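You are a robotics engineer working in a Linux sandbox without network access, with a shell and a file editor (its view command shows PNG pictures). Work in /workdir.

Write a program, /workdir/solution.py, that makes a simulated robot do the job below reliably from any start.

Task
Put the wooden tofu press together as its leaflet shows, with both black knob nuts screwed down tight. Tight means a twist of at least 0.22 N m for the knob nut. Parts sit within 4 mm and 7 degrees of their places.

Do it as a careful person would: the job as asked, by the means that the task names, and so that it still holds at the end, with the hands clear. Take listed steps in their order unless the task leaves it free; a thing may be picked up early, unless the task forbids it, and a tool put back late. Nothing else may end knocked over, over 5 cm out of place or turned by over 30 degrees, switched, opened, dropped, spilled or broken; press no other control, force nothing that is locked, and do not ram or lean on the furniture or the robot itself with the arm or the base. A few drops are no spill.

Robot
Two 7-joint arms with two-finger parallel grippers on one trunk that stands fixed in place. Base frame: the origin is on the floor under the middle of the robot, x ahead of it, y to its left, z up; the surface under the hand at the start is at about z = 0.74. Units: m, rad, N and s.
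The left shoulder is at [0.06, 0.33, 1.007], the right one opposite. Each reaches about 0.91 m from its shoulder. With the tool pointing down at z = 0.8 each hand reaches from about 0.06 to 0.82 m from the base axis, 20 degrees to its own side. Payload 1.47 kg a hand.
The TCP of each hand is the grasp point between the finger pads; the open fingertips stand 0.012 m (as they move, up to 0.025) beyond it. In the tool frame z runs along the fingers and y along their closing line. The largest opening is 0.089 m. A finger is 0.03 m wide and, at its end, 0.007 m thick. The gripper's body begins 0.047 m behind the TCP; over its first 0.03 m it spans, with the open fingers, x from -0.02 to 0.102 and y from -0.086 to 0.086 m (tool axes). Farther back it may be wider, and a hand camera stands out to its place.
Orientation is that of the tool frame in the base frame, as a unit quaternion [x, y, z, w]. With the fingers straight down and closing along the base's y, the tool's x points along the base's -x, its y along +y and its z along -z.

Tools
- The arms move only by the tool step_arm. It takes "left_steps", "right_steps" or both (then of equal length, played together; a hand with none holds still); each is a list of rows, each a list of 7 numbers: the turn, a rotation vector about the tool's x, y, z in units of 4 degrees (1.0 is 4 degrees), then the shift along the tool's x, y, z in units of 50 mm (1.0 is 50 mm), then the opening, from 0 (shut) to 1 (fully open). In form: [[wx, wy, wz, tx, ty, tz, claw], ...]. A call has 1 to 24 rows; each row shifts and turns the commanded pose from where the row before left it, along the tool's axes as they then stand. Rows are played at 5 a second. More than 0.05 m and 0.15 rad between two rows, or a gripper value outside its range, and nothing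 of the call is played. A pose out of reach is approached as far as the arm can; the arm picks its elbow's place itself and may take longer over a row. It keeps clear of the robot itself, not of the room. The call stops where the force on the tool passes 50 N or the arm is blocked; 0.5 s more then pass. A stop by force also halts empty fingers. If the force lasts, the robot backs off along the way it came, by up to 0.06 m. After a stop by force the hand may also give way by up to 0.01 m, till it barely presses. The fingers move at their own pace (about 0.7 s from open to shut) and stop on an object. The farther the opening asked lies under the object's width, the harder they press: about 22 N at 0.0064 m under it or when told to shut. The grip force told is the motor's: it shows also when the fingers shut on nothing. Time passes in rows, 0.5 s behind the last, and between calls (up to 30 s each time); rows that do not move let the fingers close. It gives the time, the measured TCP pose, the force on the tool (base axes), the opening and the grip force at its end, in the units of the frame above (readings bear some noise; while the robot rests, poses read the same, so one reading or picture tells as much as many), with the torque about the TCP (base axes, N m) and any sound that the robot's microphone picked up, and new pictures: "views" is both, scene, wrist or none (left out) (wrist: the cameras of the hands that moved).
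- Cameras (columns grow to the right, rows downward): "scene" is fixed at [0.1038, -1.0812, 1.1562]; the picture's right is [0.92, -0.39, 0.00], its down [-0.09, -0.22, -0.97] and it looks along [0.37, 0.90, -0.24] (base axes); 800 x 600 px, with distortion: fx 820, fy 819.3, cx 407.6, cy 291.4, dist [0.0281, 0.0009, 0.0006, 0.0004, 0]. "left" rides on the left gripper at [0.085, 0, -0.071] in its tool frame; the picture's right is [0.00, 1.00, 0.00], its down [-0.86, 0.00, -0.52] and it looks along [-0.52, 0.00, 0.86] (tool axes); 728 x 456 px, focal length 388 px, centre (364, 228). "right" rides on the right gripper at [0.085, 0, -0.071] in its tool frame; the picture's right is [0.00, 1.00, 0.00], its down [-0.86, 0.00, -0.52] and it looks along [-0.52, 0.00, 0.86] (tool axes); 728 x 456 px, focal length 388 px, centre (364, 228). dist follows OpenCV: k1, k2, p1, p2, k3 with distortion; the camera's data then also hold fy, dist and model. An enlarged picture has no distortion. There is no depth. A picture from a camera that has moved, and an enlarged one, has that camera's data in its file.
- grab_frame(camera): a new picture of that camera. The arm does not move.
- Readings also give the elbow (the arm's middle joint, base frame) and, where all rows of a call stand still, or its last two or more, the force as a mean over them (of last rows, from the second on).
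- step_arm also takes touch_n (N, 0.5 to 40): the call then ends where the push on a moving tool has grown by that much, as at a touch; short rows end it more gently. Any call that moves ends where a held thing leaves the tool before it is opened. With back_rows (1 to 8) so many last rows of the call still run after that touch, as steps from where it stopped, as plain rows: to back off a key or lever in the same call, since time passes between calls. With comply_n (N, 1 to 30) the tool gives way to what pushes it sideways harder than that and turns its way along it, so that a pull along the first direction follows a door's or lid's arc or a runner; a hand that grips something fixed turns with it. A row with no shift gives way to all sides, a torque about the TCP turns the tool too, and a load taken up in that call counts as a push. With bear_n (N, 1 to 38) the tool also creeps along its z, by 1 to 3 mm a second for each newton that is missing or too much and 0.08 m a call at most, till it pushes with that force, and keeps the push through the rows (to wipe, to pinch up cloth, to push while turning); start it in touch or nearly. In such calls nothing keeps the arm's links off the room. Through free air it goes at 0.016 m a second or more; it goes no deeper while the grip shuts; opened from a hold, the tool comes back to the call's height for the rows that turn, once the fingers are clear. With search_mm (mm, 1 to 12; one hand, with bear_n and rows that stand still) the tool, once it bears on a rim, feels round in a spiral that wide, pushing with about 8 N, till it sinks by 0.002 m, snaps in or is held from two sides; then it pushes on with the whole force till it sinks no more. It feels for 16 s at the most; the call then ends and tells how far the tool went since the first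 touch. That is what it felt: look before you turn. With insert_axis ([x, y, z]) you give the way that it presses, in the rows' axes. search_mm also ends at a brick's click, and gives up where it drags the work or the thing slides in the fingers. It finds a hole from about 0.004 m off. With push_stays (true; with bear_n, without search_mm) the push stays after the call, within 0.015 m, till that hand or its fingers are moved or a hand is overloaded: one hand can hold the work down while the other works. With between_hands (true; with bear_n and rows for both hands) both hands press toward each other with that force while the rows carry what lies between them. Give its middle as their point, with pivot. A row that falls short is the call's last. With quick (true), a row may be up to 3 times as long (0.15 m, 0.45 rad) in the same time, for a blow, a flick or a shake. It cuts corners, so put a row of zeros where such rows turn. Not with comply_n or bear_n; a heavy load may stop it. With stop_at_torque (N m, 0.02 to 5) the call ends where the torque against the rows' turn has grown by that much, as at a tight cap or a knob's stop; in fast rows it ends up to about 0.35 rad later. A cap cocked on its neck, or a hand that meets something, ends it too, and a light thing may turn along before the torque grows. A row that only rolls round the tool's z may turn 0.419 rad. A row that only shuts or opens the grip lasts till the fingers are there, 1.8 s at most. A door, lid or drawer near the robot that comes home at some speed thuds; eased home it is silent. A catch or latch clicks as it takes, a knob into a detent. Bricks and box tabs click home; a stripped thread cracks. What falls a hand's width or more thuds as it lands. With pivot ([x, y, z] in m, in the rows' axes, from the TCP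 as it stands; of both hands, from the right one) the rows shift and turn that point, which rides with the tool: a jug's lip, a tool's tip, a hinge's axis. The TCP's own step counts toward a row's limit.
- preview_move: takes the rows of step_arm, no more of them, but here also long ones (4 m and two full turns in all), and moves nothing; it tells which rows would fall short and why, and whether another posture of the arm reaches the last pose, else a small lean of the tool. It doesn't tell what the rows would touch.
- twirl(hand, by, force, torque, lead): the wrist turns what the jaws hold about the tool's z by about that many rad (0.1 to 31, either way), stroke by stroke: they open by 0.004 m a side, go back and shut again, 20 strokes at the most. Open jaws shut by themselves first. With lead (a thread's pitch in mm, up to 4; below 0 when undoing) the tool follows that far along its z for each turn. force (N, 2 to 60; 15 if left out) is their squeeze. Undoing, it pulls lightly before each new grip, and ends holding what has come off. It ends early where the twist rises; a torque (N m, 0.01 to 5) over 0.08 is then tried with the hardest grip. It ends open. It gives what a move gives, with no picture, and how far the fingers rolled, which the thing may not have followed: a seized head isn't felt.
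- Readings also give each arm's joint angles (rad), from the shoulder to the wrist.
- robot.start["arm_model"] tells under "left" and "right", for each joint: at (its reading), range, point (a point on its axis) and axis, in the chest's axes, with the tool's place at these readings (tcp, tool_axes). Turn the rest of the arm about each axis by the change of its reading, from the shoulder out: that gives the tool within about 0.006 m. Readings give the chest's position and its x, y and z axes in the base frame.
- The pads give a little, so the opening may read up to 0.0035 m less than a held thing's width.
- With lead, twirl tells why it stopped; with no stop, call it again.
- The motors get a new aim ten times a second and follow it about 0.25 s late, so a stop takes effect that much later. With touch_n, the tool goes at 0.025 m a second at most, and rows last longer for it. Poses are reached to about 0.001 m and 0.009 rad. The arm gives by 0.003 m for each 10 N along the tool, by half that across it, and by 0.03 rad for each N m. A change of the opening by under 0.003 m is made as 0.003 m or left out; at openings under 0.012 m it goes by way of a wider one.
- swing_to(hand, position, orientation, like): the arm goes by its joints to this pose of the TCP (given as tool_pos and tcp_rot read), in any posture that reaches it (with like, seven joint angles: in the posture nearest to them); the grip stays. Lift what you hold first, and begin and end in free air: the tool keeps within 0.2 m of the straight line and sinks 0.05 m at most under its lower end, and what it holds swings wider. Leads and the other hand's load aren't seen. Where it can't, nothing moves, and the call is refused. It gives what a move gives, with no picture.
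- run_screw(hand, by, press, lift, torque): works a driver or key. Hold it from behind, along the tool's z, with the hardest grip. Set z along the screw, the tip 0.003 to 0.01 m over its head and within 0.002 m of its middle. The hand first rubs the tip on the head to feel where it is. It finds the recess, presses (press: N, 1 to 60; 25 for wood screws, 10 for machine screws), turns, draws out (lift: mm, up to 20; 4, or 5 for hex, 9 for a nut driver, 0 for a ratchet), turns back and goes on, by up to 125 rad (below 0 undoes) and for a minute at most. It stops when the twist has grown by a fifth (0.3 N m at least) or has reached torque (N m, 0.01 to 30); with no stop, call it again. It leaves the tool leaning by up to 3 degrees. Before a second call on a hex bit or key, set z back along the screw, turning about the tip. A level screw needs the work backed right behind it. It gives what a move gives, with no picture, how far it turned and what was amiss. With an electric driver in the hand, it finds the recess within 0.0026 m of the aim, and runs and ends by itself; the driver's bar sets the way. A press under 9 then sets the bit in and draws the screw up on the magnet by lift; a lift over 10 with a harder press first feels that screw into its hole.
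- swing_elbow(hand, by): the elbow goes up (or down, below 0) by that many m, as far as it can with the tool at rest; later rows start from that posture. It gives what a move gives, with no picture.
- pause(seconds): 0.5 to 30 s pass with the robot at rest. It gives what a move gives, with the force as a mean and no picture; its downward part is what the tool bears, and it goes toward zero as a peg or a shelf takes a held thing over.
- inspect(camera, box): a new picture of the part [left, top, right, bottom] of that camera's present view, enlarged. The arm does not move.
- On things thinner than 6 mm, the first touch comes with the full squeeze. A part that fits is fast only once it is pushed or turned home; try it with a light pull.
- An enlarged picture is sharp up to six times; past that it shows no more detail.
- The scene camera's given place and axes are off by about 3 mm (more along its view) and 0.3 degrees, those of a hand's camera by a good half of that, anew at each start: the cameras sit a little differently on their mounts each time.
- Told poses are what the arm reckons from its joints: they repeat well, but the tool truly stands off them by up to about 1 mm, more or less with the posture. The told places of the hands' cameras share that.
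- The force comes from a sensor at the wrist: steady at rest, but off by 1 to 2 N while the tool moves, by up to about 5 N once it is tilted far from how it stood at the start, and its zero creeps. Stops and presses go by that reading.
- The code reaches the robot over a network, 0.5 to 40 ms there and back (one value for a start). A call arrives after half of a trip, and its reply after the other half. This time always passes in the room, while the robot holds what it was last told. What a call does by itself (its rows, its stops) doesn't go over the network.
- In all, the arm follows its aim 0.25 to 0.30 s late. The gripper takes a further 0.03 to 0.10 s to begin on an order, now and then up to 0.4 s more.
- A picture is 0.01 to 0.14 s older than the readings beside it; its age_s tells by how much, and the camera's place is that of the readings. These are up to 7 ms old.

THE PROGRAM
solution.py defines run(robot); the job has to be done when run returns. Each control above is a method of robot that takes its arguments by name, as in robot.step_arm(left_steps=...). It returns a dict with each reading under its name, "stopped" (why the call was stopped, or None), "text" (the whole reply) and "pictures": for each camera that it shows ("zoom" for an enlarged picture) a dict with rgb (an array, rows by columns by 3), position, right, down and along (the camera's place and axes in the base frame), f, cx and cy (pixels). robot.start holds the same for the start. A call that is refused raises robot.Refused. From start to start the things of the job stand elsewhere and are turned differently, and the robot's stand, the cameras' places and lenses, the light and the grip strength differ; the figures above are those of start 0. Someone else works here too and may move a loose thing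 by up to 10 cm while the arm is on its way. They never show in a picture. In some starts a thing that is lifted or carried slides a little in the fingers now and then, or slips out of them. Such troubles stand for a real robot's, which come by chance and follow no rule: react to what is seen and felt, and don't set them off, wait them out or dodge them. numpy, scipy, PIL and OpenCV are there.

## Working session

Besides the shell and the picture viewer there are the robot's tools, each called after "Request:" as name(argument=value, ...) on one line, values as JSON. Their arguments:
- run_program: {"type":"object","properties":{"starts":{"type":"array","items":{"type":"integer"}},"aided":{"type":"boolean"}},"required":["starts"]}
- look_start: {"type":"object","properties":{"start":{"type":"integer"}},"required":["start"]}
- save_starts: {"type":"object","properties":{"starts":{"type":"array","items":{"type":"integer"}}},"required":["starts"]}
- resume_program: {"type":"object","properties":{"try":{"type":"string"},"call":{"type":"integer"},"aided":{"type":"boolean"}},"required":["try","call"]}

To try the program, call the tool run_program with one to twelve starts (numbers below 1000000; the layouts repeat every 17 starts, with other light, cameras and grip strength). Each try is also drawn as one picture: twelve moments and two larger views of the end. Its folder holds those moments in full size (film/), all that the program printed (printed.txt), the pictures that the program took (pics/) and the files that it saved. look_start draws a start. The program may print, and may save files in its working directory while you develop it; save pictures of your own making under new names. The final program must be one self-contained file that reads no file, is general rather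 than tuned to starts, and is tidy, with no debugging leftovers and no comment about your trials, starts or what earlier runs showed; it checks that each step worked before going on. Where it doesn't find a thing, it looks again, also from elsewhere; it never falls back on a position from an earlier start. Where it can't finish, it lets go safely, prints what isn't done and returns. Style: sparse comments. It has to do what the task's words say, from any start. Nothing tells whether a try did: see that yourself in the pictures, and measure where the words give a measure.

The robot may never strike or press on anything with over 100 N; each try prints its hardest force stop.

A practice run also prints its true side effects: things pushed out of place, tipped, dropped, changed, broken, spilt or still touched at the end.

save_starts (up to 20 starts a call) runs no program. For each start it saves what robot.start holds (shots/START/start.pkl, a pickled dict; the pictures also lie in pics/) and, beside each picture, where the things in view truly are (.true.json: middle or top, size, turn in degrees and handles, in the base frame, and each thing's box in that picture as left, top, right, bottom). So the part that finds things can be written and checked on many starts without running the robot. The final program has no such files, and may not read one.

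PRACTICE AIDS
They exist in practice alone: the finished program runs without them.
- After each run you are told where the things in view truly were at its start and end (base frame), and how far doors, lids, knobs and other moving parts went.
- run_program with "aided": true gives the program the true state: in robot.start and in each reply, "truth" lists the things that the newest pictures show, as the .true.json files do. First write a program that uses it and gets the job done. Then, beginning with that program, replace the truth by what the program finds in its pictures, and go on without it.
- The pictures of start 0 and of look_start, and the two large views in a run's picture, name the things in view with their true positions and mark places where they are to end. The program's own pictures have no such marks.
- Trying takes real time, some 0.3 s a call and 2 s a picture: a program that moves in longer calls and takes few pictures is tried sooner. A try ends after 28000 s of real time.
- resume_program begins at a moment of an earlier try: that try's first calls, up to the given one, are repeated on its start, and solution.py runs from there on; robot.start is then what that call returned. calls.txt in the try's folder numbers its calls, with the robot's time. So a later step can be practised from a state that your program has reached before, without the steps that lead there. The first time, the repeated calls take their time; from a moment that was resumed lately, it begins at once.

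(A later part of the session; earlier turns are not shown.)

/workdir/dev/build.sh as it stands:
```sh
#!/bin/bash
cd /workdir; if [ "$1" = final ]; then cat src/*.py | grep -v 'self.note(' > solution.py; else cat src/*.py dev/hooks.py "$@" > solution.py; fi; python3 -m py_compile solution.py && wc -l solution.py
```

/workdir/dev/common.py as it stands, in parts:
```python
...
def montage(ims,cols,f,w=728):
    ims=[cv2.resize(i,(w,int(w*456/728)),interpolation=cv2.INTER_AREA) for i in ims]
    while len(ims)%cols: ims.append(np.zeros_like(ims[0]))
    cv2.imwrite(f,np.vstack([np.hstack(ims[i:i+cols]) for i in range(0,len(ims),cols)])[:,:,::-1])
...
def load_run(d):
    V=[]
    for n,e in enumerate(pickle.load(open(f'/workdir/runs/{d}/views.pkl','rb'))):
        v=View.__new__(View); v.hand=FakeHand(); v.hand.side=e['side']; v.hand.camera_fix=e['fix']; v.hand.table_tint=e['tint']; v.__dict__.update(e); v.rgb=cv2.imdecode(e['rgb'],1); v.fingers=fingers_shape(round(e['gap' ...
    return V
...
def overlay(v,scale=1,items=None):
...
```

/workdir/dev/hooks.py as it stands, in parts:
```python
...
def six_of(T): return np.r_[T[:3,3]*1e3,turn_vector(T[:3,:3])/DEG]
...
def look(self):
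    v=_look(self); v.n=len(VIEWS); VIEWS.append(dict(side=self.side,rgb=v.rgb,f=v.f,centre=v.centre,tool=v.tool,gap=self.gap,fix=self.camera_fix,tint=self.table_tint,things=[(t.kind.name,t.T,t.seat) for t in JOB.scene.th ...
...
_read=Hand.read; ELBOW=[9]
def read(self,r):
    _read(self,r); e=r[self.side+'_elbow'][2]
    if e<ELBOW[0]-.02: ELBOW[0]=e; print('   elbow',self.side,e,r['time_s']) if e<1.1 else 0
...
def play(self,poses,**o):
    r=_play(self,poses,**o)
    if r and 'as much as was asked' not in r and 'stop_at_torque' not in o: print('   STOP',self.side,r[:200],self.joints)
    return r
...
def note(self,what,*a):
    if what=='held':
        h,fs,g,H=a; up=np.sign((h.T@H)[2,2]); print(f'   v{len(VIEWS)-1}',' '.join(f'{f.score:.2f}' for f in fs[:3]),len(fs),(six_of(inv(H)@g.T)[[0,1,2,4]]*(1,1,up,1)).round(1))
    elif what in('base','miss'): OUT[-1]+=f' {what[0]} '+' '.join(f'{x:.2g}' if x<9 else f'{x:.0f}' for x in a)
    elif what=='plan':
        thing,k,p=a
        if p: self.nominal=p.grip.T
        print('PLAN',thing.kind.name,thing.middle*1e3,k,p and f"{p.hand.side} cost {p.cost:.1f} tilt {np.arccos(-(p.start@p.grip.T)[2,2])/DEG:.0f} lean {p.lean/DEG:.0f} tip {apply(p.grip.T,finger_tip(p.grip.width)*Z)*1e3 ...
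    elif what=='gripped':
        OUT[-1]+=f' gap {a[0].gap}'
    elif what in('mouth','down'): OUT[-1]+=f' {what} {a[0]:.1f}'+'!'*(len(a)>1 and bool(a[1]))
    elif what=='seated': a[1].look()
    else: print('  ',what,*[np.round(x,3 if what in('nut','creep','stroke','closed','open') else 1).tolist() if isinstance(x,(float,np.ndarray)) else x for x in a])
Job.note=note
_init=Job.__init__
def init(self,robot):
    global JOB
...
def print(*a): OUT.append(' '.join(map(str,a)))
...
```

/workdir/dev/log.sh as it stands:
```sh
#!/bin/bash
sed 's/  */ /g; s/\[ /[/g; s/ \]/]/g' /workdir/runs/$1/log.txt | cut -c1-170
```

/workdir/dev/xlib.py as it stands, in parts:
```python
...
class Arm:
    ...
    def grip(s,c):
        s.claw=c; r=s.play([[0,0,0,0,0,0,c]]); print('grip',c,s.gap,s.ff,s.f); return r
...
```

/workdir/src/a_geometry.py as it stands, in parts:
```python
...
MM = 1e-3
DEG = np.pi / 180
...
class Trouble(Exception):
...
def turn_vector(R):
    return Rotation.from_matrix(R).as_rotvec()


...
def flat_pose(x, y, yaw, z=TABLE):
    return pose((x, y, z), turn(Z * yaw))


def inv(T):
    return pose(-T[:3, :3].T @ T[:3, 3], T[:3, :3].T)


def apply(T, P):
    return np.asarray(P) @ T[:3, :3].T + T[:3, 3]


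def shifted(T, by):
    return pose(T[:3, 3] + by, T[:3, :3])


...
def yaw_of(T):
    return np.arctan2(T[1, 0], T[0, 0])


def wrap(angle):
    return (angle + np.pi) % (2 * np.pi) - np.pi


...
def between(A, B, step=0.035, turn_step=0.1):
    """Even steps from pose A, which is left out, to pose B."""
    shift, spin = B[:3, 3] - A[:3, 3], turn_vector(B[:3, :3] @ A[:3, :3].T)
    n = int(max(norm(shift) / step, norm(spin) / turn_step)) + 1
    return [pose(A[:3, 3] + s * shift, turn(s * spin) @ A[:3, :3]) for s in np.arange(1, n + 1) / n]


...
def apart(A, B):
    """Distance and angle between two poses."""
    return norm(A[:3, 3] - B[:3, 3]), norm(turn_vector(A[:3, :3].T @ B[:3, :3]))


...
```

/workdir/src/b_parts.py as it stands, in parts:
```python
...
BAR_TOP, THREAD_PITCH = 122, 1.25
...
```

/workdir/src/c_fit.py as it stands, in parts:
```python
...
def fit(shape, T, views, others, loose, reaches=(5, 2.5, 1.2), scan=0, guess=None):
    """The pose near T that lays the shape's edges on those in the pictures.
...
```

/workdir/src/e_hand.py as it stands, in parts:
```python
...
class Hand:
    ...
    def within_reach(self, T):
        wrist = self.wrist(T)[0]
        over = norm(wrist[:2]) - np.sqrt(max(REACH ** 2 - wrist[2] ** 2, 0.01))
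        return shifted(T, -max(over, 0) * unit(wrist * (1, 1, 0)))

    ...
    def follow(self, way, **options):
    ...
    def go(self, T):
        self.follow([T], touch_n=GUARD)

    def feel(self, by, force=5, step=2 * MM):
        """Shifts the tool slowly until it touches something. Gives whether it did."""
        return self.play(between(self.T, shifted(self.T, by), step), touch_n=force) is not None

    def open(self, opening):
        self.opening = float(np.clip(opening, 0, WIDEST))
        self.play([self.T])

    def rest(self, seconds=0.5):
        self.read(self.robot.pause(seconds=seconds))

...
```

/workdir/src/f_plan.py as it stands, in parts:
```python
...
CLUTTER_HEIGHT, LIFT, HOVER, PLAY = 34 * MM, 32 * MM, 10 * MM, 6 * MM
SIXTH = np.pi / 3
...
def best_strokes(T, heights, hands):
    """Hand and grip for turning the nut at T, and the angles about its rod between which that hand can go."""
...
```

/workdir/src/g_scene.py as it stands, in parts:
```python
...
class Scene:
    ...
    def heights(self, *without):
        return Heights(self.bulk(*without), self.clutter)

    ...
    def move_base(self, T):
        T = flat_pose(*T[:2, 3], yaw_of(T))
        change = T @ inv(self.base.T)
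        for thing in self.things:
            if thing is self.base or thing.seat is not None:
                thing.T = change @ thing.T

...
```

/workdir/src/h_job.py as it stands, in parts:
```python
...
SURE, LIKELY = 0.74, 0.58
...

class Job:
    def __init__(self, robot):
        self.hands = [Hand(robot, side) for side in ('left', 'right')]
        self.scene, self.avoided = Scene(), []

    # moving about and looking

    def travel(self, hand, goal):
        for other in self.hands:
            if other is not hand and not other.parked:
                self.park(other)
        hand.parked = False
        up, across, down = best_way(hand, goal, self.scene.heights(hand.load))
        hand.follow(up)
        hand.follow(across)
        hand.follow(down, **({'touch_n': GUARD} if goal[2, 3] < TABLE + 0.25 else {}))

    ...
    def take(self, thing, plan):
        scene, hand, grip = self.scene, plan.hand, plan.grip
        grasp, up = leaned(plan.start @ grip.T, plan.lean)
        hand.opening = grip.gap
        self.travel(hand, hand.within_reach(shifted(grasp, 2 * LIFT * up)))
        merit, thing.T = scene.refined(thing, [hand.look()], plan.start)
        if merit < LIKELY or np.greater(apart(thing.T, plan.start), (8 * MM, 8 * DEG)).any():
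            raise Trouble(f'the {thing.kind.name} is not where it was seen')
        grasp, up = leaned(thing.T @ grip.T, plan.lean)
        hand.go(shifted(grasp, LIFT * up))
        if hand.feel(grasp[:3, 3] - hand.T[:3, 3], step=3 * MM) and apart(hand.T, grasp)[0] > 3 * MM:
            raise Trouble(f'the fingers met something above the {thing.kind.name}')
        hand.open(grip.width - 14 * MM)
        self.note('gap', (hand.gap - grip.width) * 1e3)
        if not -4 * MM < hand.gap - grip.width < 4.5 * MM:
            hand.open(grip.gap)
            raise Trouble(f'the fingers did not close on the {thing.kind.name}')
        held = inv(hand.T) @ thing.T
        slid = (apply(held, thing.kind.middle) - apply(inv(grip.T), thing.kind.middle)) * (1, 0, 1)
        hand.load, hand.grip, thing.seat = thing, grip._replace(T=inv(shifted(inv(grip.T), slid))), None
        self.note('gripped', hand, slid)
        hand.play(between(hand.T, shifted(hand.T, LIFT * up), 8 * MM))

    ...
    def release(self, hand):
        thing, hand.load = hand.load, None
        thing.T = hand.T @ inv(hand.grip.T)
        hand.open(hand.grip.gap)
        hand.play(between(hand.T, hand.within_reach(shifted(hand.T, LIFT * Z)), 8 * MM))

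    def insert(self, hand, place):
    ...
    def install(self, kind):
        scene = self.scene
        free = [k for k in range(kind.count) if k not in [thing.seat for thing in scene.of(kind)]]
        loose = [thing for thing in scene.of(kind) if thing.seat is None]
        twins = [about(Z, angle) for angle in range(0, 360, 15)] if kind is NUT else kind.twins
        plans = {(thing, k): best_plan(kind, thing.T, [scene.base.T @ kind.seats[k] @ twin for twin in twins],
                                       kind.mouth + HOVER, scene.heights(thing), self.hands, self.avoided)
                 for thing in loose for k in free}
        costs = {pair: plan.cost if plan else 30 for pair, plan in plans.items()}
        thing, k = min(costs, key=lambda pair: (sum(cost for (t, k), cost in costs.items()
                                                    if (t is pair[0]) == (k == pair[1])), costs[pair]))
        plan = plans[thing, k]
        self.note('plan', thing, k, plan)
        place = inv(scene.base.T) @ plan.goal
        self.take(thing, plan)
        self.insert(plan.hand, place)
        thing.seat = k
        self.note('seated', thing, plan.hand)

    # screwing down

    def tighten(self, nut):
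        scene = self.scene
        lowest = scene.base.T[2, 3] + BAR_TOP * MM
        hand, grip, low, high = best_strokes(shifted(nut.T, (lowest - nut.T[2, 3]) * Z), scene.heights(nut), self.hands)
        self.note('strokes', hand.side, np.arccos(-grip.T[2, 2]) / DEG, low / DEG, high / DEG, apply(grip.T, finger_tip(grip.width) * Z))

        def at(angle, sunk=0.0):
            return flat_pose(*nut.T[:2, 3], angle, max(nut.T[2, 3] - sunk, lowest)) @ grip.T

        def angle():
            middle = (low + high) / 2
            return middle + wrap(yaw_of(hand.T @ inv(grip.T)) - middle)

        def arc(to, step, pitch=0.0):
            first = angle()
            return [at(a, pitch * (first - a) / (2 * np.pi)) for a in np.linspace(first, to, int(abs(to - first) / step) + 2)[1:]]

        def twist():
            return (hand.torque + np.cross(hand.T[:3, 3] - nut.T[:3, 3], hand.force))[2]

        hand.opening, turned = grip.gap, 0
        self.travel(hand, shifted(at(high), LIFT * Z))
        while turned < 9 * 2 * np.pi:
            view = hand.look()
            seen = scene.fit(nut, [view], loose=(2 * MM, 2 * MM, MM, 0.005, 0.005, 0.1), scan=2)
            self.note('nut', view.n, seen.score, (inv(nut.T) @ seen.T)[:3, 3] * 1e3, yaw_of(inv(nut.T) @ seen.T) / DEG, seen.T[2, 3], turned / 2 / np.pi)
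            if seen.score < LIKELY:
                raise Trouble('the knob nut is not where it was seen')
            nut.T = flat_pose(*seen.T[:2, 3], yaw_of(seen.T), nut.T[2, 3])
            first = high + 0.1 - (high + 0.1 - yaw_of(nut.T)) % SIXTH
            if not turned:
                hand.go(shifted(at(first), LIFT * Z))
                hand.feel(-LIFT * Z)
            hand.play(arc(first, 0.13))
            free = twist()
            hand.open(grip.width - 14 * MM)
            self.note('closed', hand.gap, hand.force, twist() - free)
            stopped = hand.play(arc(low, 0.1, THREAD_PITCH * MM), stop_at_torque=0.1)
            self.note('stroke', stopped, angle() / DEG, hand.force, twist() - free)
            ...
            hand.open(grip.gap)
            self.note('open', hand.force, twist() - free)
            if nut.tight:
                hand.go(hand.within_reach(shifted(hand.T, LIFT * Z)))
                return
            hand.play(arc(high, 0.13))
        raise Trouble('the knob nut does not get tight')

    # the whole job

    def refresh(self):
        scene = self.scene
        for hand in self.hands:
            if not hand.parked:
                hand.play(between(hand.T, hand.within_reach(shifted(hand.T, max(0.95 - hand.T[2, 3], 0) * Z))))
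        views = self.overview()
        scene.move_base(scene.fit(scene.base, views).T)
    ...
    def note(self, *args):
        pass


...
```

```bash
cd /workdir; python3 - <<'E'
s=open('src/h_job.py').read()
a=s.index('    def tighten(self, nut):'); b=s.index('    # the whole job')
s=s[:a]+'''    def tighten(self, nut):
        scene = self.scene
        wrench = Wrench(nut, scene.base.T[2, 3] + BAR_TOP * MM, scene.heights(nut), self.hands)
        hand, turned = wrench.hand, 0
        self.note('strokes', hand.side, np.arccos(-wrench.grip.T[2, 2]) / DEG, wrench.low / DEG, wrench.high / DEG)
        hand.opening = wrench.grip.gap
        self.travel(hand, shifted(wrench.at(wrench.high), LIFT * Z))
        for stroke in range(70):
            seen = scene.fit(nut, [hand.look()], loose=(2 * MM, 2 * MM, MM, 0.005, 0.005, 0.1), scan=2)
            if seen.score < LIKELY or turned > 10 * 2 * np.pi:
                break
            self.note('nut', seen, nut.T, turned)
            nut.T = flat_pose(*seen.T[:2, 3], yaw_of(seen.T), seen.T[2, 3])
            first = wrench.high + 0.1 - (wrench.high + 0.1 - yaw_of(nut.T)) % (SIXTH / 2)
            if not stroke:
                hand.go(shifted(wrench.at(first), LIFT * Z))
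                if hand.feel(-LIFT * Z) and apart(hand.T, wrench.at(first))[0] > 3 * MM:
                    break
            wrench.swing(first)
            twist, slipped = wrench.stroke()
            self.note('stroke', twist, slipped, wrench)
            turned += first - wrench.angle
            if twist > (TIGHT_ENOUGH if slipped else TIGHT):
                nut.tight = nut.T[2, 3] < wrench.lowest + 3 * MM
                break
            wrench.swing(wrench.high)
        hand.rise(LIFT)
        if not nut.tight:
            raise Trouble('the knob nut did not get tight')

'''+s[b:]
s=s.replace('''        hand.follow(up)
''','''        hand.follow(up)
        hand.raise_elbow()
''')
s=s.replace('''        self.note('gap', (hand.gap - grip.width) * 1e3)
        if not -4 * MM < hand.gap - grip.width < 4.5 * MM:
''','''        if not hand.close_on(grip.width):
''').replace("        hand.open(grip.width - 14 * MM)\n","")
s=s.replace("        hand.play(between(hand.T, hand.within_reach(shifted(hand.T, LIFT * Z)), 8 * MM))\n","        hand.rise(LIFT)\n")
s=s.replace('''        thing.seat = k
        self.note('seated', thing, plan.hand)
''','''        thing.seat = k
        self.note('seated', thing, plan.hand, self.misfit(thing, [plan.hand.look()]))

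    def misfit(self, thing, views):
        """How surely the pictures show a part that was put in, and how far it is from its place."""
        scene, kind = self.scene, thing.kind
        base = scene.fit(scene.base, views, loose=(0.01, 0.01, 0.003, 0.004, 0.004, 0.1), scan=2)
        if base.score > LIKELY:
            scene.move_base(base.T)
        place = base.T @ inv(scene.base.T) @ thing.T
        found = scene.fit(thing, views, place, loose=(2 * MM, 2 * MM, 3 * MM, 0.03, 0.03, 0.03), scan=3)
        off = inv(place) @ found.T
        return base, found, apply(off, kind.middle) - kind.middle, turn_vector(off[:3, :3])
''')
s=s.replace('''class Job:
''','''class Job:
''',1)
open('src/h_job.py','w').write(s)

s=open('src/e_hand.py').read()
s=s.replace('''    def rest(self, seconds=0.5):''','''    def close_on(self, width):
        """Squeezes as hard as the fingers can. Gives whether they hold something that wide."""
        self.open(width - 14 * MM)
        return -4 * MM < self.gap - width < 2.5 * MM

    def rise(self, by):
        self.play(between(self.T, self.within_reach(shifted(self.T, by * Z)), 8 * MM))

    def raise_elbow(self):
        if abs(self.joints[2]) > 0.45:
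            self.read(self.robot.swing_elbow(hand=self.side, by=0.3))

    def rest(self, seconds=0.5):''')
s=s.rstrip('\n')+'\n\n'
open('src/e_hand.py','w').write(s)

open('src/g_wrench.py','w').write('''

# ---------------------------------------------------------------- screwing down

TIGHT, TIGHT_ENOUGH = 0.31, 0.26


class Wrench:
    """A hand that turns a knob nut to and fro between the angles high and low about its rod."""

    def __init__(self, nut, lowest, heights, hands):
        self.nut, self.lowest, self.firm = nut, lowest, False
        self.hand, self.grip, self.low, self.high = best_strokes(shifted(nut.T, (lowest - nut.T[2, 3]) * Z), heights, hands)

    @property
    def angle(self):
        middle = (self.low + self.high) / 2
        return middle + wrap(yaw_of(self.hand.T @ inv(self.grip.T)) - middle)

    @property
    def twist(self):
        hand = self.hand
        return (hand.torque + np.cross(hand.T[:3, 3] - self.nut.T[:3, 3], hand.force))[2]

    def at(self, angle, sunk=0.0):
        return flat_pose(*self.nut.T[:2, 3], angle, max(self.nut.T[2, 3] - sunk, self.lowest)) @ self.grip.T

    def swing(self, to, step=0.13, lead=0.0, **options):
        first = self.angle
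        angles = np.linspace(first, to, int(abs(to - first) / step) + 2)[1:]
        return self.hand.play([self.at(angle, lead * (first - angle)) for angle in angles], **options)

    def turn(self, to, step, **options):
        first, lead = self.angle, THREAD_PITCH * MM / (2 * np.pi)
        stopped = self.swing(to, step, lead, **options)
        self.nut.T = self.nut.T @ flat_pose(0, 0, self.angle - first, lead * (self.angle - first))
        return stopped

    def stroke(self):
        """Grips, turns and lets go. Gives the twist that the nut bore twice running, and whether the fingers slid."""
        hand, free = self.hand, self.twist
        holds = hand.close_on(self.grip.width)
        gap, twists, borne = hand.gap, [], 0
        while holds and self.angle > self.low + 2 * DEG and borne < TIGHT and len(twists) < 60:
            if self.firm:
                self.turn(self.angle - 3 * DEG, 1.2 * DEG)
                twists.append(self.twist - free)
                borne = max(borne, min(twists[-2:]) * (len(twists) > 1))
                self.firm = len(twists) < 3 or max(twists[-3:]) > 0.08
            else:
                self.firm, twists = self.turn(self.low, 0.1, stop_at_torque=0.1) is not None, twists + [0]
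            holds = hand.gap < gap + 0.7 * MM
        self.log = twists, gap, hand.gap
        hand.open(self.grip.gap)
        return borne, not holds
''')
s=open('dev/hooks.py').read()
s=s.replace("    elif what=='seated': a[1].look()\n","""    elif what=='seated':
        b,f,d,r=a[2]; print(f'   IN v{len(VIEWS)-1} b{b.score:.2f} {f.score:.2f} n{f.seen}',(d*1e3).round(1),(r/DEG).round(1))
    elif what=='nut': print(f'   nut v{len(VIEWS)-1} {a[0].score:.2f}',six_of(inv(a[1])@a[0].T)[[0,1,2,5]].round(1),f'z{a[0].T[2,3]*1e3-740:.1f} t{a[2]/2/np.pi:.1f}')
    elif what=='stroke': OUT[-1]+=f' | {a[0]:.2f} {"slip" if a[1] else ""} '+' '.join(f'{t*100:.0f}' for t in a[2].log[0])+f' g{a[2].log[1]*1e3:.1f}'
""").replace("OUT[-1]+=f' gap {a[0].gap}'","OUT[-1]+=f' gap {a[0].gap} F{a[0].F}'").replace("_read(self,r); e=r","_read(self,r); self.F=r[self.side+'_finger_force']; e=r")
open('dev/hooks.py','w').write(s)
E
dev/build.sh
```

```text
1634 solution.py
```

Request:
run_program(starts=[0,1,2,3,5,8])

```text
start 0: the program ran to its end; ended at 1216 s after 711 calls; force stops 0; side effects: none; picture: runs/025_start0/film.png
truly, at the start (base frame, m): tofu press base middle [0.653, 0.032, 0.811], turned -106.0 degrees; ribbed drain board middle [0.516, 0.245, 0.749], turned 66.0 degrees; grooved side board middle [0.676, 0.3, 0.779], turned -70.0 degrees; end board middle [0.647, 0.237, 0.774], turned -70.0 degrees; grooved side board middle [0.721, 0.316, 0.779], turned -70.0 degrees; end board middle [0.614, 0.331, 0.774], turned -70.0 degrees; pressing lid middle [0.472, -0.18, 0.767], turned -95.0 degrees; round pressing block middle [0.476, -0.294, 0.753], turned 168.0 degrees; stop sleeve middle [0.618, -0.157, 0.79], turned 101.0 degrees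; stop sleeve middle [0.629, -0.22, 0.79], turned 101.0 degrees; cross bar middle [0.498, 0.018, 0.749], turned -90.0 degrees; knob nut middle [0.701, -0.196, 0.749], turned 103.0 degrees; knob nut middle [0.541, -0.197, 0.749], turned -5.0 degrees; baked mooncake middle [0.527, -0.395, 0.761], turned -100.0 degrees; green peg stand middle [0.623, -0.188, 0.755], turned -79.0 degrees; cooling board middle [0.572, -0.395, 0.745], turned -90.0 degrees
truly, at the end (base frame, m): tofu press base middle [0.653, 0.041, 0.811], turned -105.0 degrees; grooved side board middle [0.618, 0.05, 0.785], turned 75.0 degrees; end board middle [0.669, 0.103, 0.79], turned -15.0 degrees; grooved side board middle [0.688, 0.031, 0.785], turned -105.0 degrees; end board middle [0.636, -0.022, 0.79], turned -15.0 degrees; pressing lid middle [0.654, 0.041, 0.804], turned -105.0 degrees; round pressing block middle [0.654, 0.042, 0.831], turned -157.0 degrees; stop sleeve middle [0.681, 0.142, 0.804], turned 55.0 degrees; stop sleeve middle [0.626, -0.06, 0.804], turned 100.0 degrees; cross bar middle [0.654, 0.041, 0.854], turned 75.0 degrees; knob nut middle [0.625, -0.061, 0.879], turned -120.0 degrees; knob nut middle [0.68, 0.142, 0.872], turned -24.0 degrees; silver divider middle [0.567, 0.585, 0.784], turned -90.0 degrees; red gift box left front ear middle [0.452, -0.557, 0.741], turned to -0.0 degrees (shut 90.0, open 0.0); red gift box front wall middle [0.451, -0.67, 0.741], turned to 0.0 degrees (shut 90.0, open 0.0); silver divider middle [0.602, 0.585, 0.784], turned -90.0 degrees
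truly, parts that move: red gift box left front ear turns from 90 (shut) to 0 (open) degrees: -0 at the start, -0 to -0 on the way, -0 at the end; red gift box front wall turns from 90 (shut) to 0 (open) degrees: 0 at the start, 0 to 0 on the way, 0 at the end; red gift box left outer wall turns from 90 (shut) to 0 (open) degrees: -0 at the start, -0 to -0 on the way, -0 at the end
Trouble: the lid is not where it was seen
Trouble: the pressing block slipped out of the fingers
Trouble: the knob nut did not get tight
Trouble: the knob nut did not get tight

start 1: the program ran to its end; ended at 1285 s after 714 calls; force stops 0; side effects: none; picture: runs/025_start1/film.png
truly, at the start (base frame, m): tofu press base middle [0.639, -0.02, 0.811], turned -98.0 degrees; ribbed drain board middle [0.494, 0.194, 0.749], turned 8.0 degrees; grooved side board middle [0.696, 0.242, 0.779], turned -91.0 degrees; end board middle [0.648, 0.192, 0.774], turned -91.0 degrees; grooved side board middle [0.744, 0.241, 0.779], turned -91.0 degrees; end board middle [0.649, 0.292, 0.774], turned -91.0 degrees; pressing lid middle [0.567, -0.313, 0.767], turned 35.0 degrees; round pressing block middle [0.604, -0.215, 0.753], turned 154.0 degrees; stop sleeve middle [0.689, -0.211, 0.79], turned 90.0 degrees; stop sleeve middle [0.688, -0.275, 0.79], turned 90.0 degrees; cross bar middle [0.509, -0.094, 0.749], turned -93.0 degrees; knob nut middle [0.798, -0.282, 0.749], turned 123.0 degrees; knob nut middle [0.434, -0.019, 0.749], turned -68.0 degrees; baked mooncake middle [0.527, -0.445, 0.761], turned -100.0 degrees; green drying rack middle [0.696, 0.242, 0.751], turned -91.0 degrees; cooling board middle [0.572, -0.445, 0.745], turned -90.0 degrees
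truly, at the end (base frame, m): tofu press base middle [0.633, -0.015, 0.811], turned -100.0 degrees; grooved side board middle [0.598, -0.009, 0.785], turned 80.0 degrees; end board middle [0.645, 0.048, 0.79], turned -10.0 degrees; grooved side board middle [0.669, -0.021, 0.785], turned -100.0 degrees; end board middle [0.623, -0.079, 0.79], turned 170.0 degrees; pressing lid middle [0.633, -0.015, 0.804], turned 80.0 degrees; round pressing block middle [0.633, -0.014, 0.831], turned 24.0 degrees; stop sleeve middle [0.616, -0.118, 0.804], turned 95.0 degrees; stop sleeve middle [0.652, 0.088, 0.804], turned 125.0 degrees; cross bar middle [0.634, -0.015, 0.854], turned 80.0 degrees; knob nut middle [0.615, -0.118, 0.872], turned -170.0 degrees; knob nut middle [0.651, 0.089, 0.872], turned -67.0 degrees; silver divider middle [0.567, 0.535, 0.784], turned -90.0 degrees; red gift box left front ear middle [0.452, -0.607, 0.741], turned to -0.0 degrees (shut 90.0, open 0.0); silver divider middle [0.602, 0.535, 0.784], turned -90.0 degrees; red gift box left outer wall middle [0.535, -0.601, 0.741], turned to -0.0 degrees (shut 90.0, open 0.0)
truly, parts that move: red gift box left outer wall turns from 90 (shut) to 0 (open) degrees: -0 at the start, -0 to -0 on the way, -0 at the end; red gift box left inner wall turns from 90 (shut) to 0 (open) degrees: 0 at the start, 0 to 0 on the way, 0 at the end; red gift box left front ear turns from 90 (shut) to 0 (open) degrees: -0 at the start, -0 to -0 on the way, -0 at the end
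Trouble: the knob nut did not get tight

start 2: the program ran to its end; ended at 624 s after 473 calls; force stops 0; side effects: tp block is still touched; picture: runs/025_start2/film.png
truly, at the start (base frame, m): tofu press base middle [0.652, 0.057, 0.811], turned -92.0 degrees; ribbed drain board middle [0.487, 0.345, 0.749], turned 19.0 degrees; grooved side board middle [0.67, 0.302, 0.779], turned -88.0 degrees; end board middle [0.623, 0.251, 0.774], turned -88.0 degrees; grooved side board middle [0.718, 0.303, 0.779], turned -88.0 degrees; end board middle [0.621, 0.351, 0.774], turned -88.0 degrees; pressing lid middle [0.441, -0.071, 0.767], turned 100.0 degrees; round pressing block middle [0.437, 0.112, 0.753], turned 47.0 degrees; stop sleeve middle [0.678, -0.183, 0.79], turned 100.0 degrees; stop sleeve middle [0.688, -0.246, 0.79], turned 100.0 degrees; cross bar middle [0.519, 0.094, 0.749], turned 92.0 degrees; knob nut middle [0.537, -0.077, 0.749], turned 102.0 degrees; knob nut middle [0.519, -0.274, 0.749], turned -23.0 degrees; baked mooncake middle [0.527, -0.395, 0.761], turned -100.0 degrees; green drying rack middle [0.67, 0.302, 0.751], turned -88.0 degrees; cooling board middle [0.572, -0.395, 0.745], turned -90.0 degrees
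truly, at the end (base frame, m): tofu press base middle [0.652, 0.059, 0.811], turned -92.0 degrees; grooved side board middle [0.688, 0.058, 0.785], turned -91.0 degrees; end board middle [0.651, -0.006, 0.79], turned -2.0 degrees; grooved side board middle [0.616, 0.06, 0.785], turned 88.0 degrees; end board middle [0.653, 0.124, 0.79], turned -2.0 degrees; pressing lid middle [0.653, 0.058, 0.804], turned 88.0 degrees; round pressing block middle [0.652, 0.05, 0.857], turned 135.0 degrees; stop sleeve middle [0.678, -0.183, 0.79], turned 100.0 degrees; stop sleeve middle [0.688, -0.246, 0.79], turned 100.0 degrees; cross bar middle [0.519, 0.094, 0.749], turned 92.0 degrees; knob nut middle [0.537, -0.077, 0.749], turned 102.0 degrees; knob nut middle [0.519, -0.274, 0.749], turned -23.0 degrees; tofu press leaflet middle [0.899, 0.143, 0.873], turned -90.0 degrees; green drying rack middle [0.669, 0.302, 0.751], turned -88.0 degrees; green peg stand middle [0.683, -0.214, 0.755], turned -80.0 degrees; red gift box left front ear middle [0.452, -0.557, 0.741], turned to -0.0 degrees (shut 90.0, open 0.0)
truly, parts that move: red gift box left front ear turns from 90 (shut) to 0 (open) degrees: -0 at the start, -0 to -0 on the way, -0 at the end; red gift box front wall turns from 90 (shut) to 0 (open) degrees: 0 at the start, 0 to 0 on the way, 0 at the end; red gift box left outer wall turns from 90 (shut) to 0 (open) degrees: -0 at the start, -0 to -0 on the way, -0 at the end
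Trouble: no free way for the left hand
Trouble: the pressing block does not go in
Trace <run_path>.Trouble: the pressing block does not go in

start 3: the program ran to its end; ended at 62 s after 34 calls; force stops 0; side effects: none; picture: runs/025_start3/film.png
truly, at the start (base frame, m): tofu press base middle [0.605, 0.114, 0.811], turned -97.0 degrees; ribbed drain board middle [0.461, 0.398, 0.749], turned 61.0 degrees; grooved side board middle [0.6, 0.366, 0.779], turned -86.0 degrees; end board middle [0.556, 0.313, 0.774], turned -86.0 degrees; grooved side board middle [0.648, 0.369, 0.779], turned -86.0 degrees; end board middle [0.549, 0.412, 0.774], turned -86.0 degrees; pressing lid middle [0.469, -0.173, 0.767], turned -77.0 degrees; round pressing block middle [0.445, 0.147, 0.753], turned -111.0 degrees; stop sleeve middle [0.599, -0.151, 0.79], turned 66.0 degrees; stop sleeve middle [0.573, -0.209, 0.79], turned 66.0 degrees; cross bar middle [0.387, 0.087, 0.749], turned -88.0 degrees; knob nut middle [0.649, -0.068, 0.749], turned -119.0 degrees; knob nut middle [0.75, -0.102, 0.749], turned -86.0 degrees; green tea mooncake middle [0.567, -0.345, 0.761], turned -75.0 degrees; baked mooncake middle [0.477, -0.345, 0.761], turned -100.0 degrees; cooling board middle [0.522, -0.345, 0.745], turned -90.0 degrees
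truly, at the end (base frame, m): tofu press base middle [0.605, 0.114, 0.811], turned -97.0 degrees; ribbed drain board middle [0.461, 0.398, 0.749], turned 61.0 degrees; grooved side board middle [0.6, 0.366, 0.779], turned -86.0 degrees; end board middle [0.556, 0.313, 0.774], turned -86.0 degrees; grooved side board middle [0.648, 0.369, 0.779], turned -86.0 degrees; end board middle [0.549, 0.412, 0.774], turned -86.0 degrees; pressing lid middle [0.469, -0.173, 0.767], turned -77.0 degrees; round pressing block middle [0.445, 0.147, 0.753], turned -111.0 degrees; stop sleeve middle [0.599, -0.151, 0.79], turned 66.0 degrees; stop sleeve middle [0.573, -0.209, 0.79], turned 66.0 degrees; cross bar middle [0.387, 0.087, 0.749], turned -88.0 degrees; knob nut middle [0.649, -0.068, 0.749], turned -119.0 degrees; knob nut middle [0.75, -0.102, 0.749], turned -86.0 degrees; silver divider middle [0.517, 0.635, 0.784], turned -90.0 degrees; silver divider middle [0.552, 0.635, 0.784], turned -90.0 degrees; copper divider middle [0.587, 0.635, 0.784], turned -90.0 degrees
Trace <run_path>.Trouble: the right arm did not get through (None)

start 5: the program ran to its end; ended at 425 s after 285 calls; force stops 0; side effects: none; picture: runs/025_start5/film.png
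truly, at the start (base frame, m): tofu press base middle [0.63, 0.091, 0.811], turned -88.0 degrees; ribbed drain board middle [0.444, 0.366, 0.749], turned 101.0 degrees; grooved side board middle [0.646, 0.342, 0.779], turned -92.0 degrees; end board middle [0.596, 0.294, 0.774], turned -92.0 degrees; grooved side board middle [0.694, 0.34, 0.779], turned -92.0 degrees; end board middle [0.599, 0.394, 0.774], turned -92.0 degrees; pressing lid middle [0.497, -0.122, 0.767], turned -2.0 degrees; round pressing block middle [0.74, -0.019, 0.753], turned -119.0 degrees; stop sleeve middle [0.675, -0.113, 0.79], turned 105.0 degrees; stop sleeve middle [0.691, -0.175, 0.79], turned 105.0 degrees; cross bar middle [0.461, 0.145, 0.749], turned 58.0 degrees; knob nut middle [0.471, -0.031, 0.749], turned -9.0 degrees; knob nut middle [0.448, -0.25, 0.749], turned 37.0 degrees; baked mooncake middle [0.527, -0.345, 0.761], turned -100.0 degrees; cooling board middle [0.572, -0.345, 0.745], turned -90.0 degrees; green tea mooncake middle [0.617, -0.345, 0.761], turned -75.0 degrees
truly, at the end (base frame, m): tofu press base middle [0.63, 0.091, 0.811], turned -88.0 degrees; ribbed drain board middle [0.63, 0.09, 0.768], turned 92.0 degrees; grooved side board middle [0.666, 0.092, 0.785], turned -88.0 degrees; end board middle [0.632, 0.025, 0.79], turned 2.0 degrees; grooved side board middle [0.594, 0.089, 0.785], turned 92.0 degrees; end board middle [0.602, 0.395, 0.767], turned -102.0 degrees; pressing lid middle [0.497, -0.122, 0.767], turned -2.0 degrees; cross bar middle [0.461, 0.145, 0.749], turned 58.0 degrees; knob nut middle [0.471, -0.031, 0.749], turned -9.0 degrees; knob nut middle [0.448, -0.25, 0.749], turned 37.0 degrees; silver divider middle [0.567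, 0.635, 0.784], turned -90.0 degrees; silver divider middle [0.602, 0.635, 0.784], turned -90.0 degrees; green drying rack middle [0.645, 0.342, 0.751], turned -92.0 degrees; copper divider middle [0.637, 0.635, 0.784], turned -90.0 degrees; copper divider middle [0.672, 0.635, 0.784], turned -90.0 degrees; blue drying rack middle [0.661, 0.635, 0.761], turned -90.0 degrees
truly, parts that move: red gift box front wall turns from 90 (shut) to 0 (open) degrees: 0 at the start, 0 to 0 on the way, 0 at the end; red gift box left front ear turns from 90 (shut) to 0 (open) degrees: -0 at the start, -0 to -0 on the way, -0 at the end
Trouble: the end board slipped out of the fingers
Trace ValueError: min() iterable argument is empty

start 8: the program ran to its end; ended at 1399 s after 745 calls; force stops 0; side effects: none; picture: runs/025_start8/film.png
truly, at the start (base frame, m): tofu press base middle [0.659, 0.034, 0.811], turned -78.0 degrees; ribbed drain board middle [0.5, 0.332, 0.749], turned 43.0 degrees; grooved side board middle [0.662, 0.288, 0.779], turned -103.0 degrees; end board middle [0.604, 0.25, 0.774], turned -103.0 degrees; grooved side board middle [0.709, 0.277, 0.779], turned -103.0 degrees; end board middle [0.627, 0.348, 0.774], turned -103.0 degrees; pressing lid middle [0.479, -0.237, 0.767], turned 90.0 degrees; round pressing block middle [0.428, -0.1, 0.753], turned -172.0 degrees; stop sleeve middle [0.602, -0.154, 0.79], turned 96.0 degrees; stop sleeve middle [0.609, -0.218, 0.79], turned 96.0 degrees; cross bar middle [0.482, 0.123, 0.749], turned -90.0 degrees; knob nut middle [0.527, -0.047, 0.749], turned -179.0 degrees; knob nut middle [0.691, -0.226, 0.749], turned 132.0 degrees; baked mooncake middle [0.527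, -0.395, 0.761], turned -100.0 degrees; cooling board middle [0.572, -0.395, 0.745], turned -90.0 degrees; green tea mooncake middle [0.617, -0.395, 0.761], turned -75.0 degrees
truly, at the end (base frame, m): tofu press base middle [0.652, 0.035, 0.811], turned -80.0 degrees; grooved side board middle [0.693, 0.043, 0.785], turned -80.0 degrees; end board middle [0.642, 0.101, 0.79], turned 10.0 degrees; grooved side board middle [0.617, 0.03, 0.785], turned 100.0 degrees; end board middle [0.663, -0.029, 0.79], turned -170.0 degrees; pressing lid middle [0.653, 0.035, 0.804], turned 100.0 degrees; round pressing block middle [0.652, 0.034, 0.831], turned 78.0 degrees; stop sleeve middle [0.634, 0.138, 0.804], turned 58.0 degrees; stop sleeve middle [0.67, -0.068, 0.804], turned -148.0 degrees; cross bar middle [0.652, 0.035, 0.854], turned 100.0 degrees; knob nut middle [0.634, 0.139, 0.872], turned -179.0 degrees; knob nut middle [0.67, -0.068, 0.872], turned 120.0 degrees; silver divider middle [0.567, 0.585, 0.784], turned -90.0 degrees; red gift box left front ear middle [0.452, -0.557, 0.741], turned to -0.0 degrees (shut 90.0, open 0.0); red gift box front wall middle [0.451, -0.67, 0.741], turned to 0.0 degrees (shut 90.0, open 0.0); silver divider middle [0.602, 0.585, 0.784], turned -90.0 degrees
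truly, parts that move: red gift box left front ear turns from 90 (shut) to 0 (open) degrees: -0 at the start, -0 to -0 on the way, -0 at the end; red gift box front wall turns from 90 (shut) to 0 (open) degrees: 0 at the start, 0 to 0 on the way, 0 at the end; red gift box left outer wall turns from 90 (shut) to 0 (open) degrees: -0 at the start, -0 to -0 on the way, -0 at the end; red gift box left inner wall turns from 90 (shut) to 0 (open) degrees: 0 at the start, 0 to 0 on the way, 0 at the end
Trouble: the lid slipped out of the fingers
```

```bash
cd /workdir; dev/log.sh 025_start0 | sed -n '/PLAN lid/,/PLAN sleeve/p' | cut -c1-140; dev/log.sh 025_start0 | sed -n '/PLAN knob/,$p' | grep -v "^@" | cut -c1-140; echo; dev/log.sh 025_start1 | grep -B3 -A6 Trouble | cut -c1-140
```

```text
PLAN lid [470.83 -180.3 765.] 0 right cost 1.4 tilt 5 lean 0 tip [0. 0. 16.]
 refined v32 lid -0.16 [-0.86 -0.27 3.2]
Trouble: the lid is not where it was seen
 refresh cross bar 0.9
 refresh lid -0.1
 refresh sleeve 0.9
 refresh sleeve 0.8
 refresh pressing block 0.8
 refresh knob nut 0.8
 refresh knob nut 0.7
@256
PLAN lid [418.9 -184.46 765.] 0 right cost 1.4 tilt 5 lean 0 tip [0. 0. 16.]
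 refined v37 lid 0.89 [0.16 0.31 -0.09] gap 0.0479 F22.2
 v38 0.84 0.84 0.85 3 [0.2 0.3 -1.2 -0.] b 0.9 361 m 13
 v39 0.84 0.84 0.84 3 [0.2 0.3 -1.1 -0.] b 0.92 361 m 0.23 mouth 35.8 down 1.1
 IN v40 b0.91 0.84 n79 [-0.9 0.5 1.1] [0.2 0. 0.2]
@284
PLAN pressing block [473.99 -295.4 753.] 0 right cost 1.8 tilt 5 lean 0 tip [0. 0. 18.]
 refined v41 pressing block 0.96 [0.44 -0.04 0.] gap 0.0372 F21.8
Trouble: the pressing block slipped out of the fingers
 refresh cross bar 0.9
 refresh sleeve 0.9
 refresh sleeve 0.8
 refresh pressing block -0.2
 refresh knob nut 0.9
 refresh knob nut 0.7
@324
PLAN pressing block [479.36 -162.69 753.] 0 right cost 1.8 tilt 5 lean 0 tip [0. 0. 8.]
 refined v46 pressing block 0.95 [0.2 0.34 0.] gap 0.0376 F21.8
 v47 0.94 0.95 0.94 3 [0.1 0.2 -0.4 0.3] b 0.92 260 m 14
 v48 0.92 0.92 0.92 3 [0.1 0.2 -0.4 0.3] b 0.89 235 m 0.5 mouth 11.3 down -1.0
 IN v49 b0.90 0.85 n145 [-1.9 -0.5 -0.2] [-0.4 0. 0.]
@351
PLAN sleeve [628.52 -220.7 790.5] 0 right cost 2.6 tilt 5 lean 0 tip [0. 0. 57.]
PLAN knob nut [700.58 -196.96 752.] 0 right cost 3.4 tilt 0 lean 0 tip [0. 0. 8.]
 refined v64 knob nut 0.85 [-0.89 0.52 0.22] gap 0.0328 F21.3
 v65 0.92 0.92 0.92 3 [-0.1 0.2 0.7 -0.2] b 0.92 91 m 11
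 v66 0.91 0.91 0.90 3 [-0.1 0.2 0.7 -0.2] b 0.91 89 m 0.94 mouth 12.1!
 landed 10.2 [-0.6, 0.3, 0.2] [48.8, 21.0, -0.2] 4.6 down 0.3
 IN v67 b0.88 0.88 n206 [-0.3 -0. 1.2] [-0.2 -0.5 -0.3]
PLAN knob nut [540.37 -198.13 752.] 1 left cost 4.0 tilt 10 lean 0 tip [0. 0. 8.]
 refined v68 knob nut 0.83 [-0.73 -0.16 0.06] gap 0.0328 F22.2
 v69 0.94 0.94 0.94 3 [-0.1 -0.1 0. -0.2] b 0.8 149 m 11
 v70 0.94 0.94 0.94 3 [-0.1 -0.1 0. -0.2] b 0.92 76 m 0.14 mouth 10.7 down 0.3
 IN v71 b0.80 0.84 n206 [-0.1 0.3 0.6] [0.1 0. 0.1]
 strokes left 0.0 43.9 283.9
 nut v72 0.86 [0. -1.8 0.7 0.2] z130.7 t0.0 | 0.00 0 g32.8
 nut v73 0.90 [-1.1 0.4 -0.7 0.] z129.2 t0.7 | 0.00 0 g32.8
 nut v74 0.93 [0.2 1. 0. 0.5] z128.4 t1.3 | 0.00 0 g32.8
 nut v75 0.89 [0.5 -1.1 0.1 0.1] z127.7 t2.0 | 0.00 0 g32.8
 nut v76 0.90 [-0.9 0. -0.1 -0.] z126.8 t2.7 | 0.00 0 g32.8
 nut v77 0.91 [0.9 0.7 0. 0.1] z126.0 t3.3 | 0.00 0 g32.8
 nut v78 0.93 [-1.6 -2. -0.1 0.3] z125.1 t4.0 | 0.00 0 g32.8
 nut v79 0.90 [-0.9 0.1 -0. 0.1] z124.2 t4.7 | 0.00 0 g32.8
 nut v80 0.89 [1. 0.4 0.1 0.] z123.5 t5.3 | 0.00 0 g32.8
 nut v81 0.89 [-1.1 -0.9 -0.1 0.3] z122.6 t6.0 | 0.35 0 16 22 25 27 31 35 36 g32.8
 strokes right 0.0 88.9 328.9
Trouble: the knob nut did not get tight
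 strokes right 0.0 74.8 314.8
Trouble: the knob nut did not get tight

 nut v73 0.86 [0.7 1.1 -0.1 0.1] z122.5 t6.0 | 0.34 13 13 9 22 21 23 31 34 44 g32.8
@563
 strokes right 0.0 81.5 321.5
Trouble: the knob nut did not get tight
@602
 strokes right 0.0 82.0 322.0
 nut v79 0.87 [-1.8 6.2 0.7 -0.2] z130.7 t0.0 | 0.00 0 g32.8
 nut v80 0.86 [0.2 0.2 -0.3 0.3] z129.5 t0.7 | 0.00 0 g32.8
 nut v81 0.88 [0.8 -0.6 -0.1 0.5] z128.6 t1.3 | 0.00 0 g32.8
 nut v82 0.87 [-1.5 -0.2 0.1 0.3] z127.8 t2.0 | 0.00 0 g32.8
```

```bash
cd /workdir; dev/log.sh 025_start2 | grep -B4 -A5 "no free" | cut -c1-140;  dev/log.sh 025_start2 | sed -n '/PLAN pressing/,$p' | tail -32 | cut -c1-140; echo; dev/log.sh 025_start3; dev/log.sh 025_start5 | tail -14;  dev/log.sh 025_start8 | grep -B6 -A12 Trouble | cut -c1-140; grep -ho " F[0-9.]*" runs/025_start*/log.txt | tr -d '\n' | cut -c1-400
```

```text
 v36 0.83 0.82 0.82 3 [-1.4 -0.1 0.9 0.3] b 0.85 360 m 0.67 mouth 48.1 down 1.6
 IN v37 b0.84 0.94 n161 [-0. 0.7 3.6] [-0.3 -0.1 0.4]
@267
PLAN lid [445.18 -70.1 765.] 0 left cost 1.1 tilt 0 lean 0 tip [0. 0. 16.]
Trouble: no free way for the left hand
 refresh cross bar 0.7
 refresh lid 0.6
 refresh sleeve 0.8
 refresh sleeve 0.8
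 refresh pressing block 0.5
PLAN pressing block [437.03 112.54 753.] 0 left cost 1.8 tilt 0 lean 0 tip [0. 0. 18.]
 refined v46 pressing block 0.92 [0.71 1.14 0.] gap 0.0369 F28.6
 v47 0.89 0.89 0.89 3 [0.2 -0. -1.2 0.2] b 0.93 67 m 12
 v48 0.89 0.88 0.89 3 [0.2 -0. -1.2 0.2] b 0.93 134 m 5.2 b 0.91 130 m 4.2 b 0.92 126 m 2.5 mouth 12.6!
 landed 12.6 [-0.6, 0.2, 3.4] [24.4, -12.2, 26.1] 3.6 down 12.4
 retry [0.0, -0.0, 0.0]
 v51 0.90 0.89 0.89 3 [0. -0. -1. 1.1] b 0.9 116 m 13
 v52 0.86 0.87 0.88 3 [0. -0. -1. 1.1] b 0.93 126 m 1.2 mouth 12.6!
 landed 12.6 [-1.0, 0.5, 3.1] [5.1, 10.6, 26.1] 3.9
 retry [-0.9, -0.8, 0.0]
 v53 0.89 0.91 0.90 3 [0. -0. -1. 1.2] b 0.92 66 m 16
 v54 0.90 0.88 0.88 3 [-0. -0. -1.1 1.1] b 0.9 128 m 6.8 b 0.92 126 m 0.63 mouth 12.6!
 landed 12.6 [-0.6, 0.3, 3.2] [18.6, -15.9, 26.0] 3.8 down 11.9
 retry [0.1, 1.2, -0.0]
 v56 0.89 0.89 0.58 3 [-0.9 -0. -0.8 4.6] b 0.89 118 m 16
 v57 0.87 0.87 0.57 3 [-0.9 -0. -0.8 4.5] b 0.82 127 m 1.3 mouth 12.5!
 landed 12.5 [-0.9, 0.5, 3.1] [9.7, -6.3, 26.1] 3.9 down 12.1
 retry [0.7, -1.0, 0.0]
 v58 0.90 0.90 0.56 3 [-1.3 -0. -0.7 6.1] b 0.9 66 m 16
 v59 0.88 0.90 0.53 3 [-1.3 -0. -0.7 6.] b 0.95 74 m 2.5 b 0.95 72 m 1.5 b 0.96 121 m 1.8 mouth 11.4 down 11.5
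 retry [-1.2, 0.2, -0.0]
 v62 0.89 0.89 0.52 3 [-1.3 -0. -0.7 6.] b 0.89 117 m 14
 v63 0.87 0.88 0.53 3 [-1.3 -0. -0.7 6.] b 0.96 124 m 0.58 mouth 11.5 down 11.4
 retry [1.0, 0.6, 0.0]
 v64 0.90 0.89 0.54 3 [-1.3 -0. -0.7 6.] b 0.91 68 m 17
 v65 0.89 0.87 0.53 3 [-1.3 -0. -0.7 6.1] b 0.95 121 m 2 b 0.93 74 m 3.9 b 0.95 123 m 1.5 mouth 11.1 down 11.1
 retry [-0.3, -1.1, 0.0]
Trouble: the pressing block does not go in
Trace <run_path>.Trouble: the pressing block does not go in

Trace <run_path>.Trouble: the right arm did not get through (None)
 refresh knob nut 0.8
 refined v40 end board 0.08 [0.09 -1.65 -9.19]
 refined v41 end board -0.15 [2.1 1.29 3.61]
@285
Trace ValueError: min() iterable argument is empty
a)
 ~^^^^^^^^^
 File "solution.py", line 1438, in install
 thing, k = min(costs, key=lambda pair: (sum(cost for (t, k), cost in costs.items()
 ~~~^^^^^^^^^^^^^^^^^^^^^^^^^^^^^^^^^^^^^^^^^^^^^^^^^^^^^^^^^^^^^^^^^^^^
 if (t is pair[0]) == (k == pair[1])), costs[pair]))
 ^^^^^^^^^^^^^^^^^^^^^^^^^^^^^^^^^^^^^^^^^^^^^^^^^^^
ValueError: min() iterable argument is empty

 v34 0.88 0.87 0.69 3 [-1.1 0. -0.6 -0.2] b 0.91 142 m 12
 v35 0.86 0.87 0.68 3 [-1. 0. -0.5 -0.2] b 0.92 147 m 0.18 mouth 49.0 down 2.0
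 IN v36 b0.92 0.90 n150 [0.6 0.9 -1.9] [0.1 0.5 -0.1]
@257
PLAN lid [479.57 -237.63 765.] 0 right cost 1.4 tilt 5 lean 0 tip [0. 0. 16.]
 refined v37 lid 0.89 [-1.1 -0.42 0.31] gap 0.0481 F27.9
Trouble: the lid slipped out of the fingers
 refresh cross bar 0.9
 refresh lid -0.1
 refresh sleeve 0.8
 refresh sleeve 0.8
 refresh pressing block 0.9
 refresh knob nut 0.9
 refresh knob nut 0.7
@301
PLAN lid [517.54 -185.23 765.] 0 right cost 1.3 tilt 5 lean 0 tip [0. 0. 16.]
 refined v42 lid 0.9 [-0.49 -0.13 0.09] gap 0.0481 F28.5
 v43 0.88 0.88 0.74 3 [-0.1 0.5 0.8 -0.] b 0.75 362 m 12
 v44 0.87 0.87 0.76 3 [-0.2 0.5 0.9 0.] b 0.85 355 m 0.63 mouth 35.0 down 1.1
 F21.3 F21.7 F21.8 F22.4 F21.9 F22.2 F21.8 F21.8 F22.1 F21.7 F21.8 F21.3 F22.2 F27.7 F28.0 F28.0 F27.8 F27.8 F27.8 F27.6 F28.0 F27.9 F27.8 F27.2 F27.7 F28.0 F27.7 F27.8 F27.6 F27.9 F27.8 F28.6 F27.7 F27.6 F27.4 F28.3 F27.7 F F27.7 F27.5 F28.0 F28.3 F27.8 F27.9 F28.5 F28.1 F27.9 F27.7 F28.4 F27.8 F27.7
```

```bash
cd /workdir; cat > dev/pick.py <<'E'
exec(open('/workdir/dev/common.py').read())
# usage: pick.py RUN:n[r] ...
C={}; ims=[]
for a in sys.argv[1:]:
    r,n=a.split(':'); V=C.setdefault(r,None) or load_run(r); C[r]=V
    ims.append(overlay(V[int(n.rstrip('r'))],items=[] if n.endswith('r') else None))
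montage(ims,2 if len(ims)<=4 else 3,'/workdir/dev/m.png',728 if len(ims)<=4 else 600)
E
python3 dev/pick.py 025_start0:82 025_start0:87 025_start2:47 025_start2:48 025_start5:36r 025_start5:40r; tail -5 runs/025_start3/calls.txt
```

```text
30 51.0 s grab_frame
31 53.9 s step_arm
32 55.1 s swing_elbow
33 60.4 s step_arm
34 62.2 s step_arm
```

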